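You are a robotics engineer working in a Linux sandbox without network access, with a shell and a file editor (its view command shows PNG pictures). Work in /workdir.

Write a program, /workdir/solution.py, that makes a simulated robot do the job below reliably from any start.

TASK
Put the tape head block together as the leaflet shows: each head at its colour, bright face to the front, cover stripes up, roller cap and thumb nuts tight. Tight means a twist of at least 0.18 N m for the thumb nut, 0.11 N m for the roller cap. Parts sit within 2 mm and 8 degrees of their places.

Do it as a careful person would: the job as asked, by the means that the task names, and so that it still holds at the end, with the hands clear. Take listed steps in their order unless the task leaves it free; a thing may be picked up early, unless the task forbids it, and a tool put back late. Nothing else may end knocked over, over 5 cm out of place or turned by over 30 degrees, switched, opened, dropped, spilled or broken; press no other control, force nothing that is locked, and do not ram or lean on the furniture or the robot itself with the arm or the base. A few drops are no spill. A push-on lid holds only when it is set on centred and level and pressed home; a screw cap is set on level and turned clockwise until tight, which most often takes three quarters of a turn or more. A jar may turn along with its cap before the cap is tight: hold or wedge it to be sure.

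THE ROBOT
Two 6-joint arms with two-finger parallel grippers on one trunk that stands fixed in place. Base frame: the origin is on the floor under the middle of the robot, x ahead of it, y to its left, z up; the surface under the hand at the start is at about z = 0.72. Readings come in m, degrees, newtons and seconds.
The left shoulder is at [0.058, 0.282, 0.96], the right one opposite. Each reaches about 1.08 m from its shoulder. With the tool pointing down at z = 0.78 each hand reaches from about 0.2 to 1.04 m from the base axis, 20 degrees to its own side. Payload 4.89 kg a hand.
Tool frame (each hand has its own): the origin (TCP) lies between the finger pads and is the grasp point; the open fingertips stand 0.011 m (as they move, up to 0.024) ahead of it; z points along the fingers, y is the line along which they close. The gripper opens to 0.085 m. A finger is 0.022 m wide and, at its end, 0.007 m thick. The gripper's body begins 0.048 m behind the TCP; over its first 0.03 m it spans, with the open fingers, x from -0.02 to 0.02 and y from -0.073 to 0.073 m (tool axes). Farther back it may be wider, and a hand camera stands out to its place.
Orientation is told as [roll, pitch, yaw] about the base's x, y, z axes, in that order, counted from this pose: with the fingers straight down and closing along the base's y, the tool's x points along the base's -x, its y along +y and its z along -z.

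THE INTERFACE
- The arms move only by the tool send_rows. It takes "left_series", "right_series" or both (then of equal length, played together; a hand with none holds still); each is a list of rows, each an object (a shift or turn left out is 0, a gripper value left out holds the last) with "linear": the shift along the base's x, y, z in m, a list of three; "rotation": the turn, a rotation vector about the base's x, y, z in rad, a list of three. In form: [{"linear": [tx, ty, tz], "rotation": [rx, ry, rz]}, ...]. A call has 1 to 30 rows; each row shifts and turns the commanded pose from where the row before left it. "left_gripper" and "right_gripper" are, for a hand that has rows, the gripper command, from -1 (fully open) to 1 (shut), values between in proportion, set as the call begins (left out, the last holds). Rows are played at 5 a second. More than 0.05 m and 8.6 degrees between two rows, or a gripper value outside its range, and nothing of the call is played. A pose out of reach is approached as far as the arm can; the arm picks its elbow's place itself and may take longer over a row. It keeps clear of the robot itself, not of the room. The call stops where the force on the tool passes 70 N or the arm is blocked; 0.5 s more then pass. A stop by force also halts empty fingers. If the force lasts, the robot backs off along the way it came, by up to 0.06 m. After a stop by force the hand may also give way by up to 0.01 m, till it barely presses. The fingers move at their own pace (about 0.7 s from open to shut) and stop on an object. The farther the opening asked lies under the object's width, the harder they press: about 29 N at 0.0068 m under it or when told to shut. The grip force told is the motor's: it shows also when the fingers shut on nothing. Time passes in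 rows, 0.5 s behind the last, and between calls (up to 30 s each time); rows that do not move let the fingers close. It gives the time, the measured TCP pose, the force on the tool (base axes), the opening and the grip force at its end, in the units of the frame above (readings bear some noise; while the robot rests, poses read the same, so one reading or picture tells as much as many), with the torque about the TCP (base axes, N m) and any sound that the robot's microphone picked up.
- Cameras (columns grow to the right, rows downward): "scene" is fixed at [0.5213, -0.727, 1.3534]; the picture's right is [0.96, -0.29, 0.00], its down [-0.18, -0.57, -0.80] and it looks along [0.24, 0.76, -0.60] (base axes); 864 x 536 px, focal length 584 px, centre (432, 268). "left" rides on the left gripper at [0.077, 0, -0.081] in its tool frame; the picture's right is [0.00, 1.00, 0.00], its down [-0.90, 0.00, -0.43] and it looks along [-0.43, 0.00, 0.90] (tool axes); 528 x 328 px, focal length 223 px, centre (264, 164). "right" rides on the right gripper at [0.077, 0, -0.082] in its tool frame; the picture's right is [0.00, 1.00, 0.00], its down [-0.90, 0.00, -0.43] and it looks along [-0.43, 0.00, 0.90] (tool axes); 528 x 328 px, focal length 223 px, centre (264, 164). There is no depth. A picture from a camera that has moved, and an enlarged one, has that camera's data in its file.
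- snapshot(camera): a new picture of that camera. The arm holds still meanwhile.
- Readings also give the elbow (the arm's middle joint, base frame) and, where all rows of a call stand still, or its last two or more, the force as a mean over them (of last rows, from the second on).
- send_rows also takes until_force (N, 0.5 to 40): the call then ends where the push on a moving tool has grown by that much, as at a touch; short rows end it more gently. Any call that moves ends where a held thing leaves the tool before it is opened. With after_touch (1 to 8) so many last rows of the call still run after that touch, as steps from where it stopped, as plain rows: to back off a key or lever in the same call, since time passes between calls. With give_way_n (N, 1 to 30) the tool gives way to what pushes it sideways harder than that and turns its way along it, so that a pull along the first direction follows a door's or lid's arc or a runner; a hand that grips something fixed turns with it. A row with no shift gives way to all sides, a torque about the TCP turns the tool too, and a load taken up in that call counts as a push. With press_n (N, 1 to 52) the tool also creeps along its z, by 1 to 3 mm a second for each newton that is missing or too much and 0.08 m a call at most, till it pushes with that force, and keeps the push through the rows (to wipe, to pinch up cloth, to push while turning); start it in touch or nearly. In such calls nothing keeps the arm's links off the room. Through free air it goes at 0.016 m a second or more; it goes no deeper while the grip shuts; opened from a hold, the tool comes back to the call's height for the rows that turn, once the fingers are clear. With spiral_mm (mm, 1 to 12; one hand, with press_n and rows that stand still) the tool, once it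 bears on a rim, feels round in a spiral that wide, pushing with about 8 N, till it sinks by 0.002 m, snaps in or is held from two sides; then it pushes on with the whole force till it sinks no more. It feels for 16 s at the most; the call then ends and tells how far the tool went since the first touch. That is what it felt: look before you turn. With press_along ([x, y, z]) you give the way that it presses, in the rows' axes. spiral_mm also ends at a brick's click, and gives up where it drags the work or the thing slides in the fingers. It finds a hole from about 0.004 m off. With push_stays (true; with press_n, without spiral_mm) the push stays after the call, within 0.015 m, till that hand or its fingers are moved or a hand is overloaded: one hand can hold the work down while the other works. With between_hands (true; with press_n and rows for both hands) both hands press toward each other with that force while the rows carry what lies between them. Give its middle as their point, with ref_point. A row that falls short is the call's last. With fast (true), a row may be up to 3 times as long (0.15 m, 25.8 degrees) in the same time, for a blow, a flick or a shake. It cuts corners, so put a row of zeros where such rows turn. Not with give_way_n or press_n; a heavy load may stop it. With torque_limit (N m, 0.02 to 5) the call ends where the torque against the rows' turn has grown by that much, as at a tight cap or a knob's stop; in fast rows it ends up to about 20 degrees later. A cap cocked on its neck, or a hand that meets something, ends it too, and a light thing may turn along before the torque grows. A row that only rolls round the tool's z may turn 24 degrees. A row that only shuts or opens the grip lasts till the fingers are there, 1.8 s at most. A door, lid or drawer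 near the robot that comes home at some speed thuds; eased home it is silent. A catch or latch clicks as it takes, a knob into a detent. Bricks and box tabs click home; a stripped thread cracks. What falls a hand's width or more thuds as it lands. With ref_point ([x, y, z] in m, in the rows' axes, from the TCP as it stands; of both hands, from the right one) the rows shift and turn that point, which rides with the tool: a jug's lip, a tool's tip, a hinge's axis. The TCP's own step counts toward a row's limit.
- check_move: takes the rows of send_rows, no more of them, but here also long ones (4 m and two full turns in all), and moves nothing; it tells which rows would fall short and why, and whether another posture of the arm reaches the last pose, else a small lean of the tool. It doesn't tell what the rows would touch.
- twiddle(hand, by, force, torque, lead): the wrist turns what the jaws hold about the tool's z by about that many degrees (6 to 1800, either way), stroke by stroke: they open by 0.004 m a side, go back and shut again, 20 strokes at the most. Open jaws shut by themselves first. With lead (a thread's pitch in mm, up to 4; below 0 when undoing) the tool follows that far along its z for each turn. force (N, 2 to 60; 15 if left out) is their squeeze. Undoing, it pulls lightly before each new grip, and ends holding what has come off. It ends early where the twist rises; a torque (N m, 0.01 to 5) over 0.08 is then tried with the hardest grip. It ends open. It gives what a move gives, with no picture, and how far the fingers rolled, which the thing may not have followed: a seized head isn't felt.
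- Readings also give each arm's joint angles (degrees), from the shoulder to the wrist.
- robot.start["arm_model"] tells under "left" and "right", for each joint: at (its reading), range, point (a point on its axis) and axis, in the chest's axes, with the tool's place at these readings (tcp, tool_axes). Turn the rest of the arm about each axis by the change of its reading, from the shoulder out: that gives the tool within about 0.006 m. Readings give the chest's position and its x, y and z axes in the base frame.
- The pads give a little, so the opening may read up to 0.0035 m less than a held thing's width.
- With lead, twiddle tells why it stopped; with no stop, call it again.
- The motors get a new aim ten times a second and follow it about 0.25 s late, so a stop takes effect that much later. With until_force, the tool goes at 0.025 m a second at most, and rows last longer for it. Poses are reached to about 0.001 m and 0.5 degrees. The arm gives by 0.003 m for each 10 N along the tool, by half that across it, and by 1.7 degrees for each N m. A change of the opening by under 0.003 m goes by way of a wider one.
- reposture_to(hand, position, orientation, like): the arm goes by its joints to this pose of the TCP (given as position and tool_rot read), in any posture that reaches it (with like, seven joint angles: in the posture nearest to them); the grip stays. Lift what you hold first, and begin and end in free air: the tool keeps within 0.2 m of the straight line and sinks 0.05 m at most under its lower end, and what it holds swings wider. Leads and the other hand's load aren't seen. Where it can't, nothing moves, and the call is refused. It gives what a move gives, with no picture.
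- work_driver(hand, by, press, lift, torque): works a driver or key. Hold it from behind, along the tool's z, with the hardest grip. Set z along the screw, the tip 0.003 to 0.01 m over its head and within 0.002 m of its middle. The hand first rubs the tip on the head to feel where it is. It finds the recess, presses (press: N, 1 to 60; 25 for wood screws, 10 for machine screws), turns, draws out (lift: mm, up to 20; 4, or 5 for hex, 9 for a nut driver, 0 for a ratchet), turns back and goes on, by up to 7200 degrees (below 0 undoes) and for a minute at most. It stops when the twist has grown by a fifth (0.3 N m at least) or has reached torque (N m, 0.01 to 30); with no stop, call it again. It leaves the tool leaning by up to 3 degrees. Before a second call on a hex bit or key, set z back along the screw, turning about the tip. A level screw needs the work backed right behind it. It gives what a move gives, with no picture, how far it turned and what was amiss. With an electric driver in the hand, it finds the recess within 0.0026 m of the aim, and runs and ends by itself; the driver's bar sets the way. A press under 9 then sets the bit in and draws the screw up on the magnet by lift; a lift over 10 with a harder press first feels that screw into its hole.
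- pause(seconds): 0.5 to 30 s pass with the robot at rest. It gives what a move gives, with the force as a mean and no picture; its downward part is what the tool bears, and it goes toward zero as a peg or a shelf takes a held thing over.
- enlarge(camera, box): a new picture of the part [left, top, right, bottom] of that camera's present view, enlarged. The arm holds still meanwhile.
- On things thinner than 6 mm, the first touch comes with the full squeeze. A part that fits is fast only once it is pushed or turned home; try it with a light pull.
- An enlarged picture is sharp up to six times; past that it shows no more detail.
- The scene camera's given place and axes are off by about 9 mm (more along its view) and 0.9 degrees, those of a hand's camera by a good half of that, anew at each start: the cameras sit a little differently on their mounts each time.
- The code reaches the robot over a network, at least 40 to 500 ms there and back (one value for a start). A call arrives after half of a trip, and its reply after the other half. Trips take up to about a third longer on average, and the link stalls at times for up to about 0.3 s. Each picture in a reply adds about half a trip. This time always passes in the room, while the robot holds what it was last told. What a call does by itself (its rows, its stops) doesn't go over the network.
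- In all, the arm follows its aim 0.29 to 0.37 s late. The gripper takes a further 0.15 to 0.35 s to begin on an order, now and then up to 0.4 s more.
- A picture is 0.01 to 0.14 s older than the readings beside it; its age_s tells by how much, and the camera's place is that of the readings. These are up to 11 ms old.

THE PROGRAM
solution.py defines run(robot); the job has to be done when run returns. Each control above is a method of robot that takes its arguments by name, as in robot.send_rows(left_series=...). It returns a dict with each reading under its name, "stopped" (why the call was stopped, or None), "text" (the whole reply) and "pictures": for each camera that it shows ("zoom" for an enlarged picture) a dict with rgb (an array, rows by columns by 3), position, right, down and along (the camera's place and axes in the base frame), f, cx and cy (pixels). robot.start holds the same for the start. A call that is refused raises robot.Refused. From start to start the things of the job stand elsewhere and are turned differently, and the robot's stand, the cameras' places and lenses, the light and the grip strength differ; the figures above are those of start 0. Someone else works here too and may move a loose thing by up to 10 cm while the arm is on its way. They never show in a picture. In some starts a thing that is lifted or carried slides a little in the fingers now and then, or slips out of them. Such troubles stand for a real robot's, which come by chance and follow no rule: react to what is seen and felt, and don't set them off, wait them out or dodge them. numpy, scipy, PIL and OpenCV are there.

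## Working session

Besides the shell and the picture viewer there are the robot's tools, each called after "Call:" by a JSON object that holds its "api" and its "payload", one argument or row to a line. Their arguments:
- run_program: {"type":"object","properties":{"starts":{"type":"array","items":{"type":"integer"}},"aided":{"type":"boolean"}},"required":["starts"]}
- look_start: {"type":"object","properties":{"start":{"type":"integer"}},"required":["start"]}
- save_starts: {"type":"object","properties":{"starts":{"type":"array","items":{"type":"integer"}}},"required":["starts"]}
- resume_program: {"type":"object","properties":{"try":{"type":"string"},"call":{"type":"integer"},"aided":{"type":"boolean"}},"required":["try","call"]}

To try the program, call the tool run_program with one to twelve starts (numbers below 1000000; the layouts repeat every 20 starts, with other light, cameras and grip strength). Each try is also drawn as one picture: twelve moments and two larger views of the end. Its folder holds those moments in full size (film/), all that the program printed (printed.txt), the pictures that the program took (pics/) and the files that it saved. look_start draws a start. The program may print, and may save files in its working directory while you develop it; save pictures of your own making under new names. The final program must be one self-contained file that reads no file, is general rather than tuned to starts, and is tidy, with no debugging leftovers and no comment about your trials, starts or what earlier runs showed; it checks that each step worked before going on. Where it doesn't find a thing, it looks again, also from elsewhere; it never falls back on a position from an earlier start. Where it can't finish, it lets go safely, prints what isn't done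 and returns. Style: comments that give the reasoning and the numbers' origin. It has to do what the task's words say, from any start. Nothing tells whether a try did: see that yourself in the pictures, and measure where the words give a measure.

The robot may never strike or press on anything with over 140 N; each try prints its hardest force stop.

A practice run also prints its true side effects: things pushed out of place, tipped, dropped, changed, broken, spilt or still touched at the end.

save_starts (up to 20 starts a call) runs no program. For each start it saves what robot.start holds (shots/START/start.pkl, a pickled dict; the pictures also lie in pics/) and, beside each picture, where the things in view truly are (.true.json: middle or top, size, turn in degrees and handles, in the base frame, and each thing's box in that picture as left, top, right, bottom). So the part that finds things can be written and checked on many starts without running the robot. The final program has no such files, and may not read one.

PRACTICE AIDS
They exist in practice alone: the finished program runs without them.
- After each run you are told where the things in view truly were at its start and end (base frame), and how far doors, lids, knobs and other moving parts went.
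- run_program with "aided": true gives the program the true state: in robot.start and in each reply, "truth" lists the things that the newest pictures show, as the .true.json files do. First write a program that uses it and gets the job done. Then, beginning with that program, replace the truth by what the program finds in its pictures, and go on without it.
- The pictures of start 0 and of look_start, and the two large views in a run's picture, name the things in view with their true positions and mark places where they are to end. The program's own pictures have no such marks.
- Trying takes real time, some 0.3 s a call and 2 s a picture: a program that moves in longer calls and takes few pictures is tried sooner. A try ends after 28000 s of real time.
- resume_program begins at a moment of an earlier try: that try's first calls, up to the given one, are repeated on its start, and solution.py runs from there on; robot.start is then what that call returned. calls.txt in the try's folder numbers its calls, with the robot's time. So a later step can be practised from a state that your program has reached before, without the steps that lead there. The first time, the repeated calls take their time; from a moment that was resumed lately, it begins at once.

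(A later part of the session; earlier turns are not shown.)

Call:
{"api": "run_program", "payload": {
  "starts": [800,801,802,803,804,805,806,807,808,809]
}}

```text
start 800: the program ran to its end; ended at 1137 s after 427 calls; force stops 0; side effects: none; picture: runs/031_start800/film.png
truly, at the start (base frame, m): head plate middle [0.742, 0.045, 0.758], turned 13.0 degrees; erase head middle [0.802, 0.275, 0.743], turned -93.0 degrees; record head middle [0.81, 0.415, 0.743], turned -93.0 degrees; playback head middle [0.806, 0.345, 0.743], turned -93.0 degrees; guide roller middle [0.735, 0.419, 0.741], turned -93.0 degrees; spacer pillar middle [0.765, -0.118, 0.736], turned 37.0 degrees; guide roller middle [0.731, 0.354, 0.741], turned -93.0 degrees; spacer pillar middle [0.933, -0.148, 0.736], turned -91.0 degrees; pinch roller middle [0.727, 0.281, 0.739], turned -93.0 degrees; head cover middle [0.833, -0.296, 0.744], turned -105.0 degrees; thumb nut middle [0.721, -0.206, 0.737], turned 135.0 degrees; thumb nut middle [0.716, -0.296, 0.737], turned -105.0 degrees; roller cap middle [0.756, -0.348, 0.737], turned -105.0 degrees; head parts board middle [0.779, -0.282, 0.731], turned -105.0 degrees
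truly, at the end (base frame, m): head plate middle [0.742, 0.045, 0.758], turned 13.0 degrees; erase head middle [0.693, 0.052, 0.761], turned 14.0 degrees; record head middle [0.737, 0.063, 0.761], turned 13.0 degrees; playback head middle [0.783, 0.072, 0.761], turned 13.0 degrees; guide roller middle [0.871, 0.052, 0.762], turned -122.0 degrees; spacer pillar middle [0.652, 0.042, 0.764], turned 51.0 degrees; guide roller middle [0.622, -0.006, 0.762], turned -96.0 degrees; spacer pillar middle [0.823, 0.082, 0.764], turned -72.0 degrees; pinch roller middle [0.808, 0.016, 0.76], turned -154.0 degrees; head cover middle [0.738, 0.062, 0.782], turned -167.0 degrees; thumb nut middle [0.652, 0.042, 0.792], turned 134.0 degrees; thumb nut middle [0.824, 0.082, 0.792], turned -149.0 degrees; roller cap middle [0.808, 0.016, 0.777], turned -89.0 degrees; head parts board middle [0.766, 0.347, 0.725], turned -93.0 degrees
erase head: the part is no longer where it was
erase head: in place
record head: in place
playback head: in place
guide roller: in place
guide roller: in place
pinch roller: in place
roller cap: in place and tight
spacer pillar: in place
spacer pillar: in place
head cover: in place
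thumb nut: in place and tight
thumb nut: in place and tight
The tape head block is complete.

start 801: the program ran to its end; ended at 1070 s after 414 calls; force stops 0; side effects: none; picture: runs/031_start801/film.png
truly, at the start (base frame, m): head plate middle [0.715, 0.004, 0.758], turned -92.0 degrees; erase head middle [0.714, 0.21, 0.743], turned -4.0 degrees; record head middle [0.716, 0.349, 0.743], turned -64.0 degrees; playback head middle [0.722, 0.298, 0.743], turned -95.0 degrees; guide roller middle [0.653, 0.374, 0.741], turned -95.0 degrees; spacer pillar middle [0.58, -0.119, 0.736], turned -72.0 degrees; guide roller middle [0.648, 0.309, 0.741], turned -95.0 degrees; spacer pillar middle [0.79, -0.301, 0.736], turned 140.0 degrees; pinch roller middle [0.639, 0.223, 0.739], turned 31.0 degrees; head cover middle [0.723, -0.333, 0.744], turned -90.0 degrees; thumb nut middle [0.593, -0.309, 0.737], turned -26.0 degrees; thumb nut middle [0.609, -0.363, 0.737], turned -90.0 degrees; roller cap middle [0.662, -0.383, 0.737], turned 28.0 degrees; head parts board middle [0.667, -0.333, 0.731], turned -90.0 degrees; head parts board middle [0.682, 0.301, 0.725], turned -95.0 degrees; teal band t-shirt middle [0.974, -0.41, 0.755], its own corners (two of the hem, then the upper outer ends) [[0.893, -0.406, 0.722], [0.969, -0.388, 0.721], [0.99, -0.509, 0.721], [0.913, -0.337, 0.723]], the middle of its top edge [1.065, -0.463, 0.722], 17% lying open
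truly, at the end (base frame, m): head plate middle [0.715, 0.004, 0.758], turned -91.0 degrees; erase head middle [0.733, 0.049, 0.761], turned -91.0 degrees; record head middle [0.733, 0.003, 0.761], turned -92.0 degrees; playback head middle [0.732, -0.043, 0.761], turned -92.0 degrees; guide roller middle [0.689, -0.124, 0.762], turned -124.0 degrees; spacer pillar middle [0.735, 0.091, 0.764], turned -56.0 degrees; guide roller middle [0.696, 0.132, 0.762], turned -110.0 degrees; spacer pillar middle [0.731, -0.085, 0.764], turned 155.0 degrees; pinch roller middle [0.67, -0.053, 0.76], turned 2.0 degrees; head cover middle [0.733, 0.003, 0.782], turned 88.0 degrees; thumb nut middle [0.735, 0.091, 0.792], turned -24.0 degrees; thumb nut middle [0.73, -0.085, 0.792], turned -91.0 degrees; roller cap middle [0.67, -0.053, 0.777], turned 64.0 degrees; head parts board middle [0.667, -0.333, 0.731], turned -90.0 degrees; head parts board middle [0.682, 0.301, 0.725], turned -95.0 degrees; yellow session lead middle [0.825, 0.475, 0.723]
erase head: in place
record head: in place
playback head: in place
guide roller: in place
guide roller: in place
pinch roller: in place
roller cap: in place and tight
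spacer pillar: in place
spacer pillar: in place
head cover: in place
thumb nut: in place and tight
thumb nut: in place and tight
The tape head block is complete.

start 802: the program ran to its end; ended at 1149 s after 446 calls; force stops 0; side effects: none; picture: runs/031_start802/film.png
truly, at the start (base frame, m): head plate middle [0.689, 0.131, 0.758], turned -90.0 degrees; erase head middle [0.804, 0.395, 0.743], turned 100.0 degrees; record head middle [0.821, 0.523, 0.743], turned -91.0 degrees; playback head middle [0.82, 0.453, 0.743], turned -91.0 degrees; guide roller middle [0.745, 0.524, 0.741], turned -91.0 degrees; spacer pillar middle [0.78, -0.313, 0.736], turned -116.0 degrees; guide roller middle [0.745, 0.459, 0.741], turned -91.0 degrees; spacer pillar middle [0.916, -0.056, 0.736], turned -55.0 degrees; pinch roller middle [0.744, 0.386, 0.739], turned -91.0 degrees; head cover middle [0.827, -0.166, 0.744], turned -92.0 degrees; thumb nut middle [0.696, -0.128, 0.737], turned -128.0 degrees; thumb nut middle [0.697, -0.208, 0.737], turned 74.0 degrees; roller cap middle [0.764, -0.233, 0.737], turned -92.0 degrees; head parts board middle [0.78, 0.453, 0.725], turned -91.0 degrees; head parts board middle [0.771, -0.164, 0.731], turned -92.0 degrees; yellow jack plug middle [0.908, 0.489, 0.727], turned 180.0 degrees
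truly, at the end (base frame, m): head plate middle [0.689, 0.131, 0.758], turned -90.0 degrees; erase head middle [0.707, 0.177, 0.761], turned -90.0 degrees; record head middle [0.707, 0.131, 0.761], turned -90.0 degrees; playback head middle [0.707, 0.085, 0.761], turned -89.0 degrees; guide roller middle [0.668, 0.003, 0.762], turned -120.0 degrees; guide roller middle [0.667, 0.259, 0.762], turned -106.0 degrees; spacer pillar middle [0.707, 0.219, 0.764], turned -47.0 degrees; pinch roller middle [0.646, 0.073, 0.76], turned -120.0 degrees; head cover middle [0.708, 0.13, 0.782], turned -90.0 degrees; thumb nut middle [0.707, 0.219, 0.792], turned -123.0 degrees; thumb nut middle [0.707, 0.043, 0.792], turned 67.0 degrees; head parts board middle [0.78, 0.453, 0.725], turned -91.0 degrees
erase head: in place
record head: in place
playback head: in place
guide roller: in place
guide roller: in place
pinch roller: in place
roller cap: in place and tight
spacer pillar: in place
spacer pillar: in place
head cover: in place
thumb nut: the fingers closed to 0 mm instead of 26
thumb nut: the part stays 4 mm above its seat
thumb nut: in place and tight
thumb nut: in place and tight
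The tape head block is complete.

start 803: the program ran to its end; ended at 1215 s after 432 calls; force stops 0; side effects: none; picture: runs/031_start803/film.png
truly, at the start (base frame, m): head plate middle [0.754, 0.109, 0.758], turned 15.0 degrees; erase head middle [0.828, 0.27, 0.743], turned -90.0 degrees; record head middle [0.828, 0.41, 0.743], turned -90.0 degrees; playback head middle [0.828, 0.34, 0.743], turned -90.0 degrees; guide roller middle [0.753, 0.41, 0.741], turned -90.0 degrees; spacer pillar middle [0.875, -0.07, 0.736], turned -84.0 degrees; guide roller middle [0.753, 0.345, 0.741], turned -90.0 degrees; spacer pillar middle [0.897, -0.356, 0.736], turned 135.0 degrees; pinch roller middle [0.753, 0.272, 0.739], turned -90.0 degrees; head cover middle [0.844, -0.26, 0.744], turned -90.0 degrees; thumb nut middle [0.741, -0.22, 0.737], turned -139.0 degrees; thumb nut middle [0.73, -0.29, 0.737], turned -90.0 degrees; roller cap middle [0.792, -0.32, 0.737], turned 65.0 degrees; head parts board middle [0.788, -0.26, 0.731], turned -90.0 degrees; head parts board middle [0.788, 0.34, 0.725], turned -90.0 degrees; yellow jack plug middle [0.908, 0.389, 0.727], turned 180.0 degrees
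truly, at the end (base frame, m): head plate middle [0.754, 0.109, 0.758], turned 15.0 degrees; erase head middle [0.705, 0.114, 0.761], turned 15.0 degrees; record head middle [0.749, 0.126, 0.761], turned 16.0 degrees; playback head middle [0.793, 0.137, 0.761], turned 16.0 degrees; guide roller middle [0.883, 0.12, 0.762], turned -120.0 degrees; guide roller middle [0.636, 0.055, 0.762], turned -90.0 degrees; pinch roller middle [0.821, 0.082, 0.76], turned -141.0 degrees; head cover middle [0.749, 0.125, 0.782], turned -165.0 degrees; thumb nut middle [0.664, 0.104, 0.792], turned -131.0 degrees; thumb nut middle [0.834, 0.149, 0.792], turned -71.0 degrees; roller cap middle [0.821, 0.082, 0.777], turned 102.0 degrees
erase head: in place
record head: in place
playback head: in place
guide roller: in place
guide roller: in place
pinch roller: in place
roller cap: in place and tight
spacer pillar: in place
spacer pillar: in place
head cover: in place
thumb nut: in place and tight
thumb nut: in place and tight
The tape head block is complete.

start 804: the program ran to its end; ended at 1233 s after 401 calls; force stops 0; side effects: none; picture: runs/031_start804/film.png
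truly, at the start (base frame, m): head plate middle [0.769, 0.084, 0.758], turned 140.0 degrees; erase head middle [0.866, 0.339, 0.743], turned -89.0 degrees; record head middle [0.864, 0.479, 0.743], turned -89.0 degrees; playback head middle [0.865, 0.409, 0.743], turned -89.0 degrees; guide roller middle [0.799, 0.465, 0.741], turned -123.0 degrees; spacer pillar middle [0.945, -0.196, 0.736], turned -133.0 degrees; guide roller middle [0.79, 0.413, 0.741], turned -89.0 degrees; spacer pillar middle [0.724, -0.316, 0.736], turned 65.0 degrees; pinch roller middle [0.791, 0.34, 0.739], turned -89.0 degrees; head cover middle [0.894, -0.21, 0.744], turned -90.0 degrees; thumb nut middle [0.786, -0.184, 0.737], turned -47.0 degrees; thumb nut middle [0.78, -0.24, 0.737], turned -90.0 degrees; roller cap middle [0.833, -0.28, 0.737], turned -90.0 degrees; head parts board middle [0.825, 0.409, 0.725], turned -89.0 degrees; yellow jack plug middle [0.958, 0.439, 0.727], turned 180.0 degrees; yellow jack plug middle [0.993, 0.439, 0.727], turned 180.0 degrees
truly, at the end (base frame, m): head plate middle [0.769, 0.084, 0.758], turned 140.0 degrees; erase head middle [0.793, 0.042, 0.761], turned 140.0 degrees; record head middle [0.757, 0.07, 0.761], turned 140.0 degrees; playback head middle [0.722, 0.1, 0.761], turned 140.0 degrees; guide roller middle [0.685, 0.183, 0.762], turned -166.0 degrees; spacer pillar middle [0.825, 0.014, 0.764], turned -109.0 degrees; guide roller middle [0.881, 0.018, 0.762], turned -116.0 degrees; pinch roller middle [0.752, 0.154, 0.76], turned -59.0 degrees; head cover middle [0.757, 0.071, 0.782], turned 140.0 degrees; thumb nut middle [0.825, 0.014, 0.792], turned -73.0 degrees; thumb nut middle [0.69, 0.127, 0.792], turned -83.0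 degrees; roller cap middle [0.752, 0.154, 0.777], turned -53.0 degrees
erase head: in place
record head: in place
playback head: in place
guide roller: in place
guide roller: in place
pinch roller: in place
roller cap: in place and tight
spacer pillar: in place
spacer pillar: in place
head cover: in place
thumb nut: in place and tight
thumb nut: in place and tight
The tape head block is complete.

start 805: the program ran to its end; ended at 1319 s after 486 calls; force stops 0; side effects: none; picture: runs/031_start805/film.png
truly, at the start (base frame, m): head plate middle [0.766, -0.113, 0.758], turned 11.0 degrees; erase head middle [0.91, 0.163, 0.743], turned -96.0 degrees; record head middle [0.91, 0.306, 0.743], turned 85.0 degrees; playback head middle [0.909, 0.246, 0.743], turned 176.0 degrees; guide roller middle [0.864, 0.323, 0.741], turned -161.0 degrees; spacer pillar middle [1.008, -0.413, 0.736], turned -147.0 degrees; guide roller middle [0.843, 0.246, 0.741], turned -96.0 degrees; spacer pillar middle [0.841, -0.504, 0.728], turned -3.0 degrees; pinch roller middle [0.836, 0.173, 0.739], turned -96.0 degrees; head cover middle [0.924, -0.363, 0.744], turned -90.0 degrees; thumb nut middle [0.811, -0.303, 0.737], turned 150.0 degrees; thumb nut middle [0.814, -0.409, 0.737], turned -94.0 degrees; roller cap middle [0.863, -0.433, 0.737], turned -90.0 degrees
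truly, at the end (base frame, m): head plate middle [0.766, -0.112, 0.758], turned 11.0 degrees; erase head middle [0.718, -0.104, 0.761], turned 10.0 degrees; record head middle [0.763, -0.094, 0.761], turned 10.0 degrees; playback head middle [0.808, -0.086, 0.761], turned 10.0 degrees; guide roller middle [0.896, -0.111, 0.762], turned 168.0 degrees; spacer pillar middle [0.85, -0.078, 0.764], turned -115.0 degrees; guide roller middle [0.645, -0.158, 0.762], turned -96.0 degrees; spacer pillar middle [0.676, -0.11, 0.764], turned -75.0 degrees; pinch roller middle [0.831, -0.144, 0.76], turned -135.0 degrees; head cover middle [0.763, -0.095, 0.782], turned 11.0 degrees; thumb nut middle [0.676, -0.111, 0.792], turned 87.0 degrees; thumb nut middle [0.849, -0.079, 0.792], turned -91.0 degrees; roller cap middle [0.831, -0.144, 0.777], turned -50.0 degrees
truly, parts that move: brown shipping carton back bottom flap turns from 90 (shut) to 0 (open) degrees: 0 at the start, 0 to 0 on the way, 0 at the end
erase head: in place
record head: in place
playback head: in place
guide roller: in place
guide roller: in place
pinch roller: in place
roller cap: in place and tight
spacer pillar: the part has slipped out of the fingers
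spacer pillar: the part has shifted in the fingers
spacer pillar: in place
spacer pillar: in place
head cover: in place
thumb nut: in place and tight
thumb nut: in place and tight
The tape head block is complete.

start 806: the program ran to its end; ended at 1210 s after 443 calls; force stops 0; side effects: none; picture: runs/031_start806/film.png
truly, at the start (base frame, m): head plate middle [0.727, 0.041, 0.758], turned 173.0 degrees; erase head middle [0.754, 0.203, 0.743], turned -54.0 degrees; record head middle [0.755, 0.339, 0.743], turned -118.0 degrees; playback head middle [0.771, 0.287, 0.743], turned -94.0 degrees; guide roller middle [0.7, 0.362, 0.741], turned -94.0 degrees; spacer pillar middle [0.629, -0.1, 0.736], turned 61.0 degrees; guide roller middle [0.696, 0.297, 0.741], turned -94.0 degrees; spacer pillar middle [0.645, -0.431, 0.736], turned -60.0 degrees; pinch roller middle [0.691, 0.224, 0.739], turned -94.0 degrees; head cover middle [0.794, -0.31, 0.744], turned -90.0 degrees; thumb nut middle [0.661, -0.265, 0.737], turned 74.0 degrees; thumb nut middle [0.68, -0.34, 0.737], turned -90.0 degrees; roller cap middle [0.733, -0.38, 0.737], turned -90.0 degrees; head parts board middle [0.738, -0.31, 0.731], turned -90.0 degrees; head parts board middle [0.731, 0.29, 0.725], turned -94.0 degrees; yellow jack plug middle [0.858, 0.339, 0.727], turned 180.0 degrees
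truly, at the end (base frame, m): head plate middle [0.727, 0.041, 0.758], turned 173.0 degrees; erase head middle [0.77, 0.017, 0.761], turned 173.0 degrees; record head middle [0.725, 0.023, 0.761], turned 173.0 degrees; playback head middle [0.679, 0.029, 0.761], turned 173.0 degrees; guide roller middle [0.602, 0.078, 0.762], turned -120.0 degrees; spacer pillar middle [0.812, 0.012, 0.764], turned 60.0 degrees; guide roller middle [0.857, 0.046, 0.762], turned -122.0 degrees; pinch roller middle [0.675, 0.091, 0.76], turned -169.0 degrees; head cover middle [0.725, 0.024, 0.782], turned -7.0 degrees; thumb nut middle [0.812, 0.012, 0.792], turned 63.0 degrees; thumb nut middle [0.637, 0.034, 0.792], turned -85.0 degrees; roller cap middle [0.675, 0.091, 0.777], turned -36.0 degrees; head parts board middle [0.738, -0.31, 0.731], turned -90.0 degrees; head parts board middle [0.731, 0.29, 0.725], turned -94.0 degrees
erase head: in place
record head: in place
playback head: in place
guide roller: in place
guide roller: the part has shifted in the fingers
guide roller: in place
pinch roller: in place
roller cap: in place and tight
spacer pillar: in place
spacer pillar: in place
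head cover: the part has slipped out of the fingers
head cover: in place
thumb nut: in place and tight
thumb nut: in place and tight
The tape head block is complete.

start 807: the program ran to its end; ended at 1118 s after 428 calls; force stops 0; side effects: none; picture: runs/031_start807/film.png
truly, at the start (base frame, m): head plate middle [0.721, 0.076, 0.758], turned -177.0 degrees; erase head middle [0.785, 0.235, 0.743], turned -86.0 degrees; record head middle [0.775, 0.374, 0.743], turned -86.0 degrees; playback head middle [0.768, 0.306, 0.743], turned 142.0 degrees; guide roller middle [0.7, 0.369, 0.741], turned -86.0 degrees; spacer pillar middle [0.602, -0.063, 0.736], turned 60.0 degrees; guide roller middle [0.705, 0.304, 0.741], turned -86.0 degrees; spacer pillar middle [0.702, -0.24, 0.746], turned -99.0 degrees; pinch roller middle [0.71, 0.231, 0.739], turned -86.0 degrees; head cover middle [0.771, -0.326, 0.744], turned -91.0 degrees; thumb nut middle [0.658, -0.284, 0.737], turned -91.0 degrees; thumb nut middle [0.656, -0.354, 0.737], turned -91.0 degrees; roller cap middle [0.693, -0.393, 0.737], turned -94.0 degrees; head parts board middle [0.74, 0.302, 0.725], turned -86.0 degrees; head parts board middle [0.715, -0.325, 0.731], turned -91.0 degrees; yellow jack plug middle [0.858, 0.339, 0.727], turned 180.0 degrees
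truly, at the end (base frame, m): head plate middle [0.72, 0.076, 0.758], turned -177.0 degrees; erase head middle [0.768, 0.061, 0.761], turned -177.0 degrees; record head middle [0.721, 0.058, 0.761], turned -177.0 degrees; playback head middle [0.675, 0.055, 0.761], turned -177.0 degrees; guide roller middle [0.591, 0.091, 0.762], turned -117.0 degrees; spacer pillar middle [0.809, 0.062, 0.764], turned 75.0 degrees; guide roller middle [0.847, 0.105, 0.762], turned -85.0 degrees; pinch roller middle [0.66, 0.115, 0.76], turned -145.0 degrees; head cover middle [0.721, 0.057, 0.782], turned 3.0 degrees; thumb nut middle [0.809, 0.063, 0.792], turned -72.0 degrees; thumb nut middle [0.634, 0.053, 0.792], turned -83.0 degrees; roller cap middle [0.66, 0.115, 0.777], turned -58.0 degrees; head parts board middle [0.715, -0.325, 0.731], turned -91.0 degrees; head parts board middle [0.74, 0.302, 0.725], turned -86.0 degrees
erase head: the part stays 12 mm above its seat
erase head: in place
record head: in place
playback head: in place
guide roller: in place
guide roller: in place
pinch roller: in place
roller cap: in place and tight
spacer pillar: in place
spacer pillar: in place
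head cover: in place
thumb nut: in place and tight
thumb nut: in place and tight
The tape head block is complete.

start 808: the program ran to its end; ended at 1283 s after 474 calls; force stops 0; side effects: none; picture: runs/031_start808/film.png
truly, at the start (base frame, m): head plate middle [0.758, -0.04, 0.758], turned -139.0 degrees; erase head middle [0.926, 0.172, 0.743], turned -163.0 degrees; record head middle [0.897, 0.324, 0.743], turned -136.0 degrees; playback head middle [0.92, 0.258, 0.743], turned -85.0 degrees; guide roller middle [0.84, 0.322, 0.741], turned -85.0 degrees; spacer pillar middle [0.99, -0.038, 0.736], turned -143.0 degrees; guide roller middle [0.845, 0.257, 0.741], turned -85.0 degrees; spacer pillar middle [0.81, -0.473, 0.736], turned -60.0 degrees; pinch roller middle [0.851, 0.185, 0.739], turned -85.0 degrees; head cover middle [0.929, -0.357, 0.744], turned -94.0 degrees; thumb nut middle [0.819, -0.308, 0.737], turned -94.0 degrees; thumb nut middle [0.813, -0.378, 0.737], turned -94.0 degrees; roller cap middle [0.861, -0.412, 0.737], turned -99.0 degrees; head parts board middle [0.88, 0.255, 0.725], turned -85.0 degrees; yellow jack plug middle [1.008, 0.289, 0.727], turned 180.0 degrees; yellow jack plug middle [1.043, 0.289, 0.727], turned 180.0 degrees
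truly, at the end (base frame, m): head plate middle [0.758, -0.04, 0.758], turned -139.0 degrees; erase head middle [0.805, -0.025, 0.761], turned -139.0 degrees; record head middle [0.769, -0.054, 0.761], turned -140.0 degrees; playback head middle [0.735, -0.084, 0.761], turned -140.0 degrees; guide roller middle [0.646, -0.107, 0.762], turned -115.0 degrees; guide roller middle [0.84, 0.06, 0.762], turned -130.0 degrees; spacer pillar middle [0.703, -0.111, 0.764], turned -30.0 degrees; pinch roller middle [0.685, -0.046, 0.76], turned -115.0 degrees; head cover middle [0.769, -0.055, 0.782], turned 41.0 degrees; thumb nut middle [0.836, 0.003, 0.792], turned -104.0 degrees; thumb nut middle [0.703, -0.111, 0.792], turned -121.0 degrees; roller cap middle [0.686, -0.046, 0.777], turned -62.0 degrees
erase head: in place
record head: in place
playback head: in place
guide roller: in place
guide roller: in place
pinch roller: in place
roller cap: in place and tight
spacer pillar: in place
spacer pillar: the part has shifted in the fingers
spacer pillar: in place
head cover: in place
thumb nut: in place and tight
thumb nut: in place and tight
The tape head block is complete.

start 809: the program ran to its end; ended at 1171 s after 426 calls; force stops 0; side effects: none; picture: runs/031_start809/film.png
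truly, at the start (base frame, m): head plate middle [0.777, 0.087, 0.758], turned -156.0 degrees; erase head middle [0.798, 0.312, 0.743], turned -103.0 degrees; record head middle [0.83, 0.449, 0.743], turned -103.0 degrees; playback head middle [0.814, 0.381, 0.743], turned -103.0 degrees; guide roller middle [0.757, 0.466, 0.741], turned -103.0 degrees; spacer pillar middle [0.671, -0.111, 0.736], turned 32.0 degrees; guide roller middle [0.746, 0.417, 0.741], turned 65.0 degrees; spacer pillar middle [0.803, -0.378, 0.736], turned 95.0 degrees; pinch roller middle [0.712, 0.351, 0.739], turned 134.0 degrees; head cover middle [0.844, -0.21, 0.744], turned -90.0 degrees; thumb nut middle [0.73, -0.17, 0.737], turned -90.0 degrees; thumb nut middle [0.73, -0.24, 0.737], turned -90.0 degrees; roller cap middle [0.775, -0.279, 0.737], turned 77.0 degrees; head parts board middle [0.775, 0.39, 0.725], turned -103.0 degrees; head parts board middle [0.788, -0.21, 0.731], turned -90.0 degrees
truly, at the end (base frame, m): head plate middle [0.777, 0.087, 0.758], turned -156.0 degrees; erase head middle [0.826, 0.09, 0.761], turned -156.0 degrees; record head middle [0.784, 0.071, 0.761], turned -156.0 degrees; playback head middle [0.741, 0.052, 0.761], turned -155.0 degrees; guide roller middle [0.651, 0.054, 0.762], turned -132.0 degrees; spacer pillar middle [0.865, 0.107, 0.764], turned 56.0 degrees; guide roller middle [0.884, 0.16, 0.762], turned 65.0 degrees; pinch roller middle [0.706, 0.103, 0.76], turned 90.0 degrees; head cover middle [0.783, 0.071, 0.782], turned -156.0 degrees; thumb nut middle [0.864, 0.107, 0.792], turned -108.0 degrees; thumb nut middle [0.704, 0.035, 0.792], turned -74.0 degrees; roller cap middle [0.706, 0.103, 0.777], turned 113.0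 degrees; head parts board middle [0.775, 0.39, 0.725], turned -103.0 degrees
erase head: in place
record head: in place
playback head: the part is no longer where it was
playback head: in place
guide roller: in place
guide roller: in place
pinch roller: in place
roller cap: in place and tight
spacer pillar: in place
spacer pillar: in place
head cover: in place
thumb nut: in place and tight
thumb nut: in place and tight
The tape head block is complete.
```

```bash
cd /workdir && cmp solution.py dev/final_v2.py && echo same && wc -l solution.py && ls runs | tail -15 && cat dev/last.py && cat dev/ends.py
```

```text
same
1443 solution.py
026_start507
027_start505
028_start505
029_start407
030_start600
031_start800
031_start801
031_start802
031_start803
031_start804
031_start805
031_start806
031_start807
031_start808
031_start809
import cv2,glob,numpy as np,sys,os
ims=[]
for d in sorted(glob.glob(f'/workdir/runs/{sys.argv[1]}_*')):
    f=sorted(glob.glob(d+'/pics/*_zoom.png'),key=lambda p:int(os.path.basename(p).split('_')[0]))
    im=cv2.imread(f[-1]); cv2.putText(im,d[-3:]+' '+os.path.basename(f[-1]),(5,20),0,0.6,(0,255,255),2); ims.append(cv2.resize(im,(528,328)))
ims+=[ims[0]*0]*(-len(ims)%3)
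cv2.imwrite('/tmp/a.png',np.vstack([np.hstack(ims[i:i+3]) for i in range(0,len(ims),3)]))
import numpy as np,sys
S=dict(E=[(-46,18)],R=[(0,18)],P=[(46,18)],G=[(-128,-22),(128,-22)],S=[(-88,18),(88,18)],W=[(58,-42.7)],C=[(0,18)],N=[(-88,18),(88,18)],K=[(58,-42.7)])
for l in sys.stdin:
    n,pl,*ps=l.split(); x,y,a=map(float,pl.split(',')); r=np.radians(a); R=np.array([[np.cos(r),-np.sin(r)],[np.sin(r),np.cos(r)]])
    d=[];t=[]
    for p in ps:
        v=list(map(float,p[1:].split(','))); q=(np.array(v[:2])-[x,y])@R
        d.append((min(np.linalg.norm(q-s) for s in S[p[0]]),p[0]))
        if len(v)>2: per=180 if p[0]=='C' else 360; t.append(abs((v[2]-a+per/2)%per-per/2))
    print(n,len(ps),'worst %.1f mm %s'%max(d),'worst turn',max(t))
```

```bash
cd /workdir && ls runs/031_start802 runs/031_start802/pics runs/031_start802/film && cat runs/031_start802/printed.txt
```

```text
runs/031_start802:
calls.txt
film
film.png
pics
printed.txt
solution.py

runs/031_start802/film:
00_0s.png
01_48s.png
02_75s.png
03_110s.png
04_160s.png
05_203s.png
06_283s.png
07_353s.png
08_573s.png
09_840s.png
10_952s.png
11_1149s.png

runs/031_start802/pics:
000_left.json
000_left.png
000_right.json
000_right.png
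000_scene.json
000_scene.png
004_zoom.json
004_zoom.png
005_zoom.json
005_zoom.png
007_zoom.json
007_zoom.png
010_zoom.json
010_zoom.png
012_zoom.json
012_zoom.png
015_zoom.json
015_zoom.png
017_zoom.json
017_zoom.png
021_zoom.json
021_zoom.png
022_zoom.json
022_zoom.png
025_zoom.json
025_zoom.png
027_zoom.json
027_zoom.png
030_zoom.json
030_zoom.png
032_zoom.json
032_zoom.png
035_zoom.json
035_zoom.png
038_zoom.json
038_zoom.png
041_zoom.json
041_zoom.png
042_zoom.json
042_zoom.png
044_zoom.json
044_zoom.png
045_zoom.json
045_zoom.png
046_zoom.json
046_zoom.png
047_zoom.json
047_zoom.png
049_zoom.json
049_zoom.png
050_zoom.json
050_zoom.png
051_zoom.json
051_zoom.png
052_zoom.json
052_zoom.png
055_zoom.json
055_zoom.png
057_zoom.json
057_zoom.png
060_zoom.json
060_zoom.png
062_zoom.json
062_zoom.png
065_zoom.json
065_zoom.png
067_zoom.json
067_zoom.png
070_zoom.json
070_zoom.png
072_zoom.json
072_zoom.png
075_zoom.json
075_zoom.png
077_zoom.json
077_zoom.png
080_zoom.json
080_zoom.png
082_zoom.json
082_zoom.png
084_zoom.json
084_zoom.png
089_zoom.json
089_zoom.png
090_zoom.json
090_zoom.png
091_zoom.json
091_zoom.png
092_zoom.json
092_zoom.png
093_zoom.json
093_zoom.png
095_zoom.json
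095_zoom.png
096_zoom.json
096_zoom.png
097_zoom.json
097_zoom.png
098_zoom.json
098_zoom.png
101_zoom.json
101_zoom.png
103_zoom.json
103_zoom.png
105_zoom.json
105_zoom.png
108_zoom.json
108_zoom.png
110_zoom.json
110_zoom.png
112_zoom.json
112_zoom.png
115_zoom.json
115_zoom.png
117_zoom.json
117_zoom.png
119_zoom.json
119_zoom.png
122_zoom.json
122_zoom.png
124_zoom.json
124_zoom.png
126_zoom.json
126_zoom.png
129_zoom.json
129_zoom.png
133_zoom.json
133_zoom.png
137_zoom.json
137_zoom.png
139_zoom.json
139_zoom.png
148_zoom.json
148_zoom.png
150_zoom.json
150_zoom.png
153_zoom.json
153_zoom.png
155_zoom.json
155_zoom.png
159_zoom.json
159_zoom.png
162_zoom.json
162_zoom.png
164_zoom.json
164_zoom.png
174_zoom.json
174_zoom.png
176_zoom.json
176_zoom.png
179_zoom.json
179_zoom.png
181_zoom.json
181_zoom.png
184_zoom.json
184_zoom.png
187_zoom.json
187_zoom.png
190_zoom.json
190_zoom.png
197_zoom.json
197_zoom.png
199_zoom.json
199_zoom.png
202_zoom.json
202_zoom.png
204_zoom.json
204_zoom.png
207_zoom.json
207_zoom.png
210_zoom.json
210_zoom.png
213_zoom.json
213_zoom.png
220_zoom.json
220_zoom.png
222_zoom.json
222_zoom.png
225_zoom.json
225_zoom.png
227_zoom.json
227_zoom.png
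232_zoom.json
232_zoom.png
235_zoom.json
235_zoom.png
238_zoom.json
238_zoom.png
245_zoom.json
245_zoom.png
248_zoom.json
248_zoom.png
250_zoom.json
250_zoom.png
252_zoom.json
252_zoom.png
255_zoom.json
255_zoom.png
258_zoom.json
258_zoom.png
261_zoom.json
261_zoom.png
268_zoom.json
268_zoom.png
271_zoom.json
271_zoom.png
273_zoom.json
273_zoom.png
276_zoom.json
276_zoom.png
281_zoom.json
281_zoom.png
285_zoom.json
285_zoom.png
287_zoom.json
287_zoom.png
297_zoom.json
297_zoom.png
299_zoom.json
299_zoom.png
301_zoom.json
301_zoom.png
303_zoom.json
303_zoom.png
307_zoom.json
307_zoom.png
310_zoom.json
310_zoom.png
312_zoom.json
312_zoom.png
320_zoom.json
320_zoom.png
322_zoom.json
322_zoom.png
324_zoom.json
324_zoom.png
326_zoom.json
326_zoom.png
330_zoom.json
330_zoom.png
333_zoom.json
333_zoom.png
336_zoom.json
336_zoom.png
343_zoom.json
343_zoom.png
345_zoom.json
345_zoom.png
347_zoom.json
347_zoom.png
349_zoom.json
349_zoom.png
353_zoom.json
353_zoom.png
357_zoom.json
357_zoom.png
359_zoom.json
359_zoom.png
368_zoom.json
368_zoom.png
370_zoom.json
370_zoom.png
372_zoom.json
372_zoom.png
374_zoom.json
374_zoom.png
378_zoom.json
378_zoom.png
384_zoom.json
384_zoom.png
386_zoom.json
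386_zoom.png
390_zoom.json
390_zoom.png
391_zoom.json
391_zoom.png
392_zoom.json
392_zoom.png
393_zoom.json
393_zoom.png
394_zoom.json
394_zoom.png
395_zoom.json
395_zoom.png
396_zoom.json
396_zoom.png
397_zoom.json
397_zoom.png
399_zoom.json
399_zoom.png
401_zoom.json
401_zoom.png
403_zoom.json
403_zoom.png
405_zoom.json
405_zoom.png
408_zoom.json
408_zoom.png
414_zoom.json
414_zoom.png
416_zoom.json
416_zoom.png
420_zoom.json
420_zoom.png
425_zoom.json
425_zoom.png
428_zoom.json
428_zoom.png
430_zoom.json
430_zoom.png
441_zoom.json
441_zoom.png
444_zoom.json
444_zoom.png
446_zoom.json
446_zoom.png
449_zoom.json
449_zoom.png
452_zoom.json
452_zoom.png
454_zoom.json
454_zoom.png
465_zoom.json
465_zoom.png
467_zoom.json
467_zoom.png
469_zoom.json
469_zoom.png
472_zoom.json
472_zoom.png
475_zoom.json
475_zoom.png
478_zoom.json
478_zoom.png
480_zoom.json
480_zoom.png
493_zoom.json
493_zoom.png
495_zoom.json
495_zoom.png
497_zoom.json
497_zoom.png
erase head: in place
record head: in place
playback head: in place
guide roller: in place
guide roller: in place
pinch roller: in place
roller cap: in place and tight
spacer pillar: in place
spacer pillar: in place
head cover: in place
thumb nut: the fingers closed to 0 mm instead of 26
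thumb nut: the part stays 4 mm above its seat
thumb nut: in place and tight
thumb nut: in place and tight
The tape head block is complete.
```

```bash
cd /workdir && python3 dev/last.py 031 && echo ok
```

```text
ok
```

View /tmp/a.png

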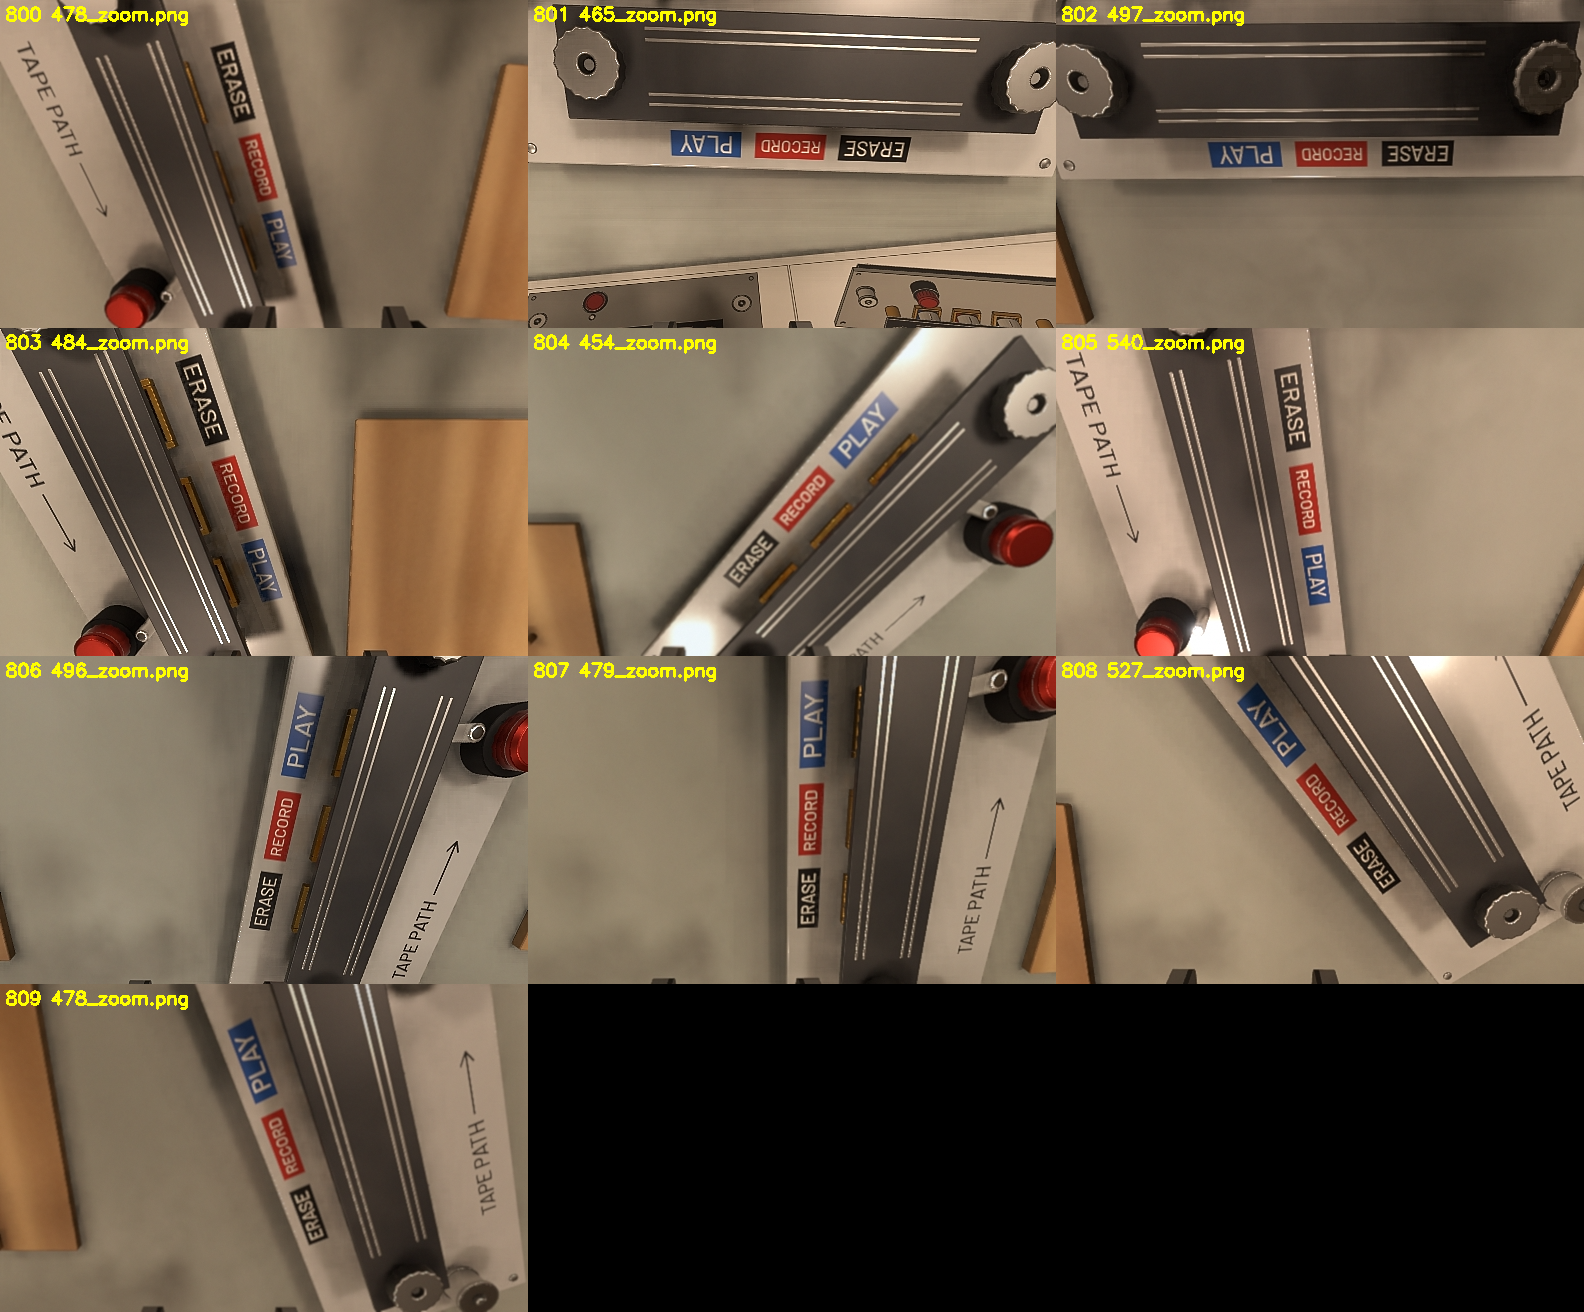

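View /workdir/runs/031_start802/film.png

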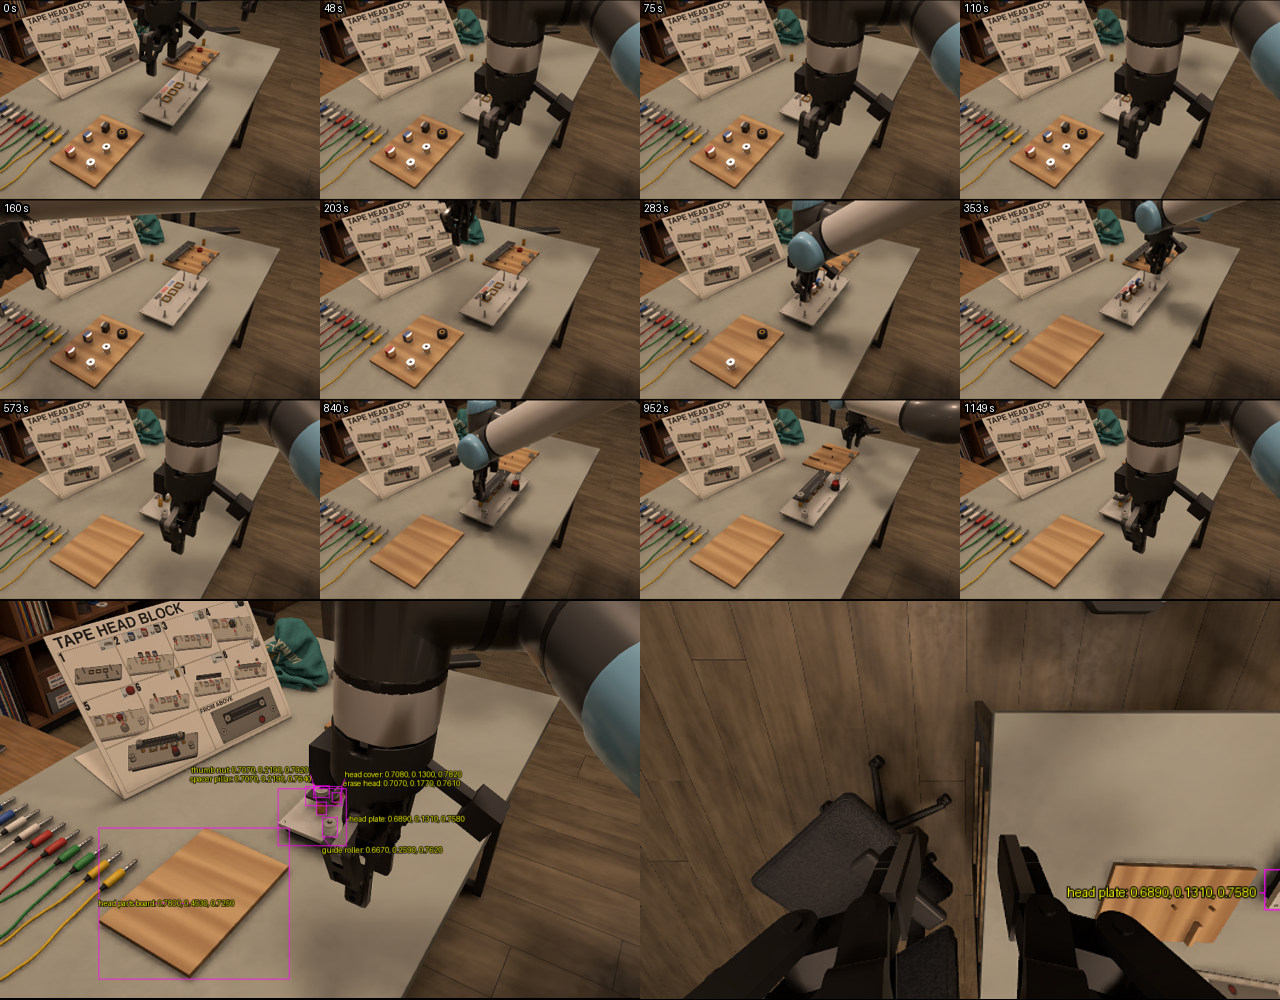

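```bash
cd /workdir && python3 -c "
import cv2,numpy as np
ims=[cv2.resize(cv2.imread(f'runs/031_start802/pics/{n}_zoom.png'),(528,328)) for n in (472,475,478,480,493,495)]
cv2.imwrite('/tmp/b.png',np.vstack([np.hstack(ims[:3]),np.hstack(ims[3:])]))"
```

```text
(no output)
```

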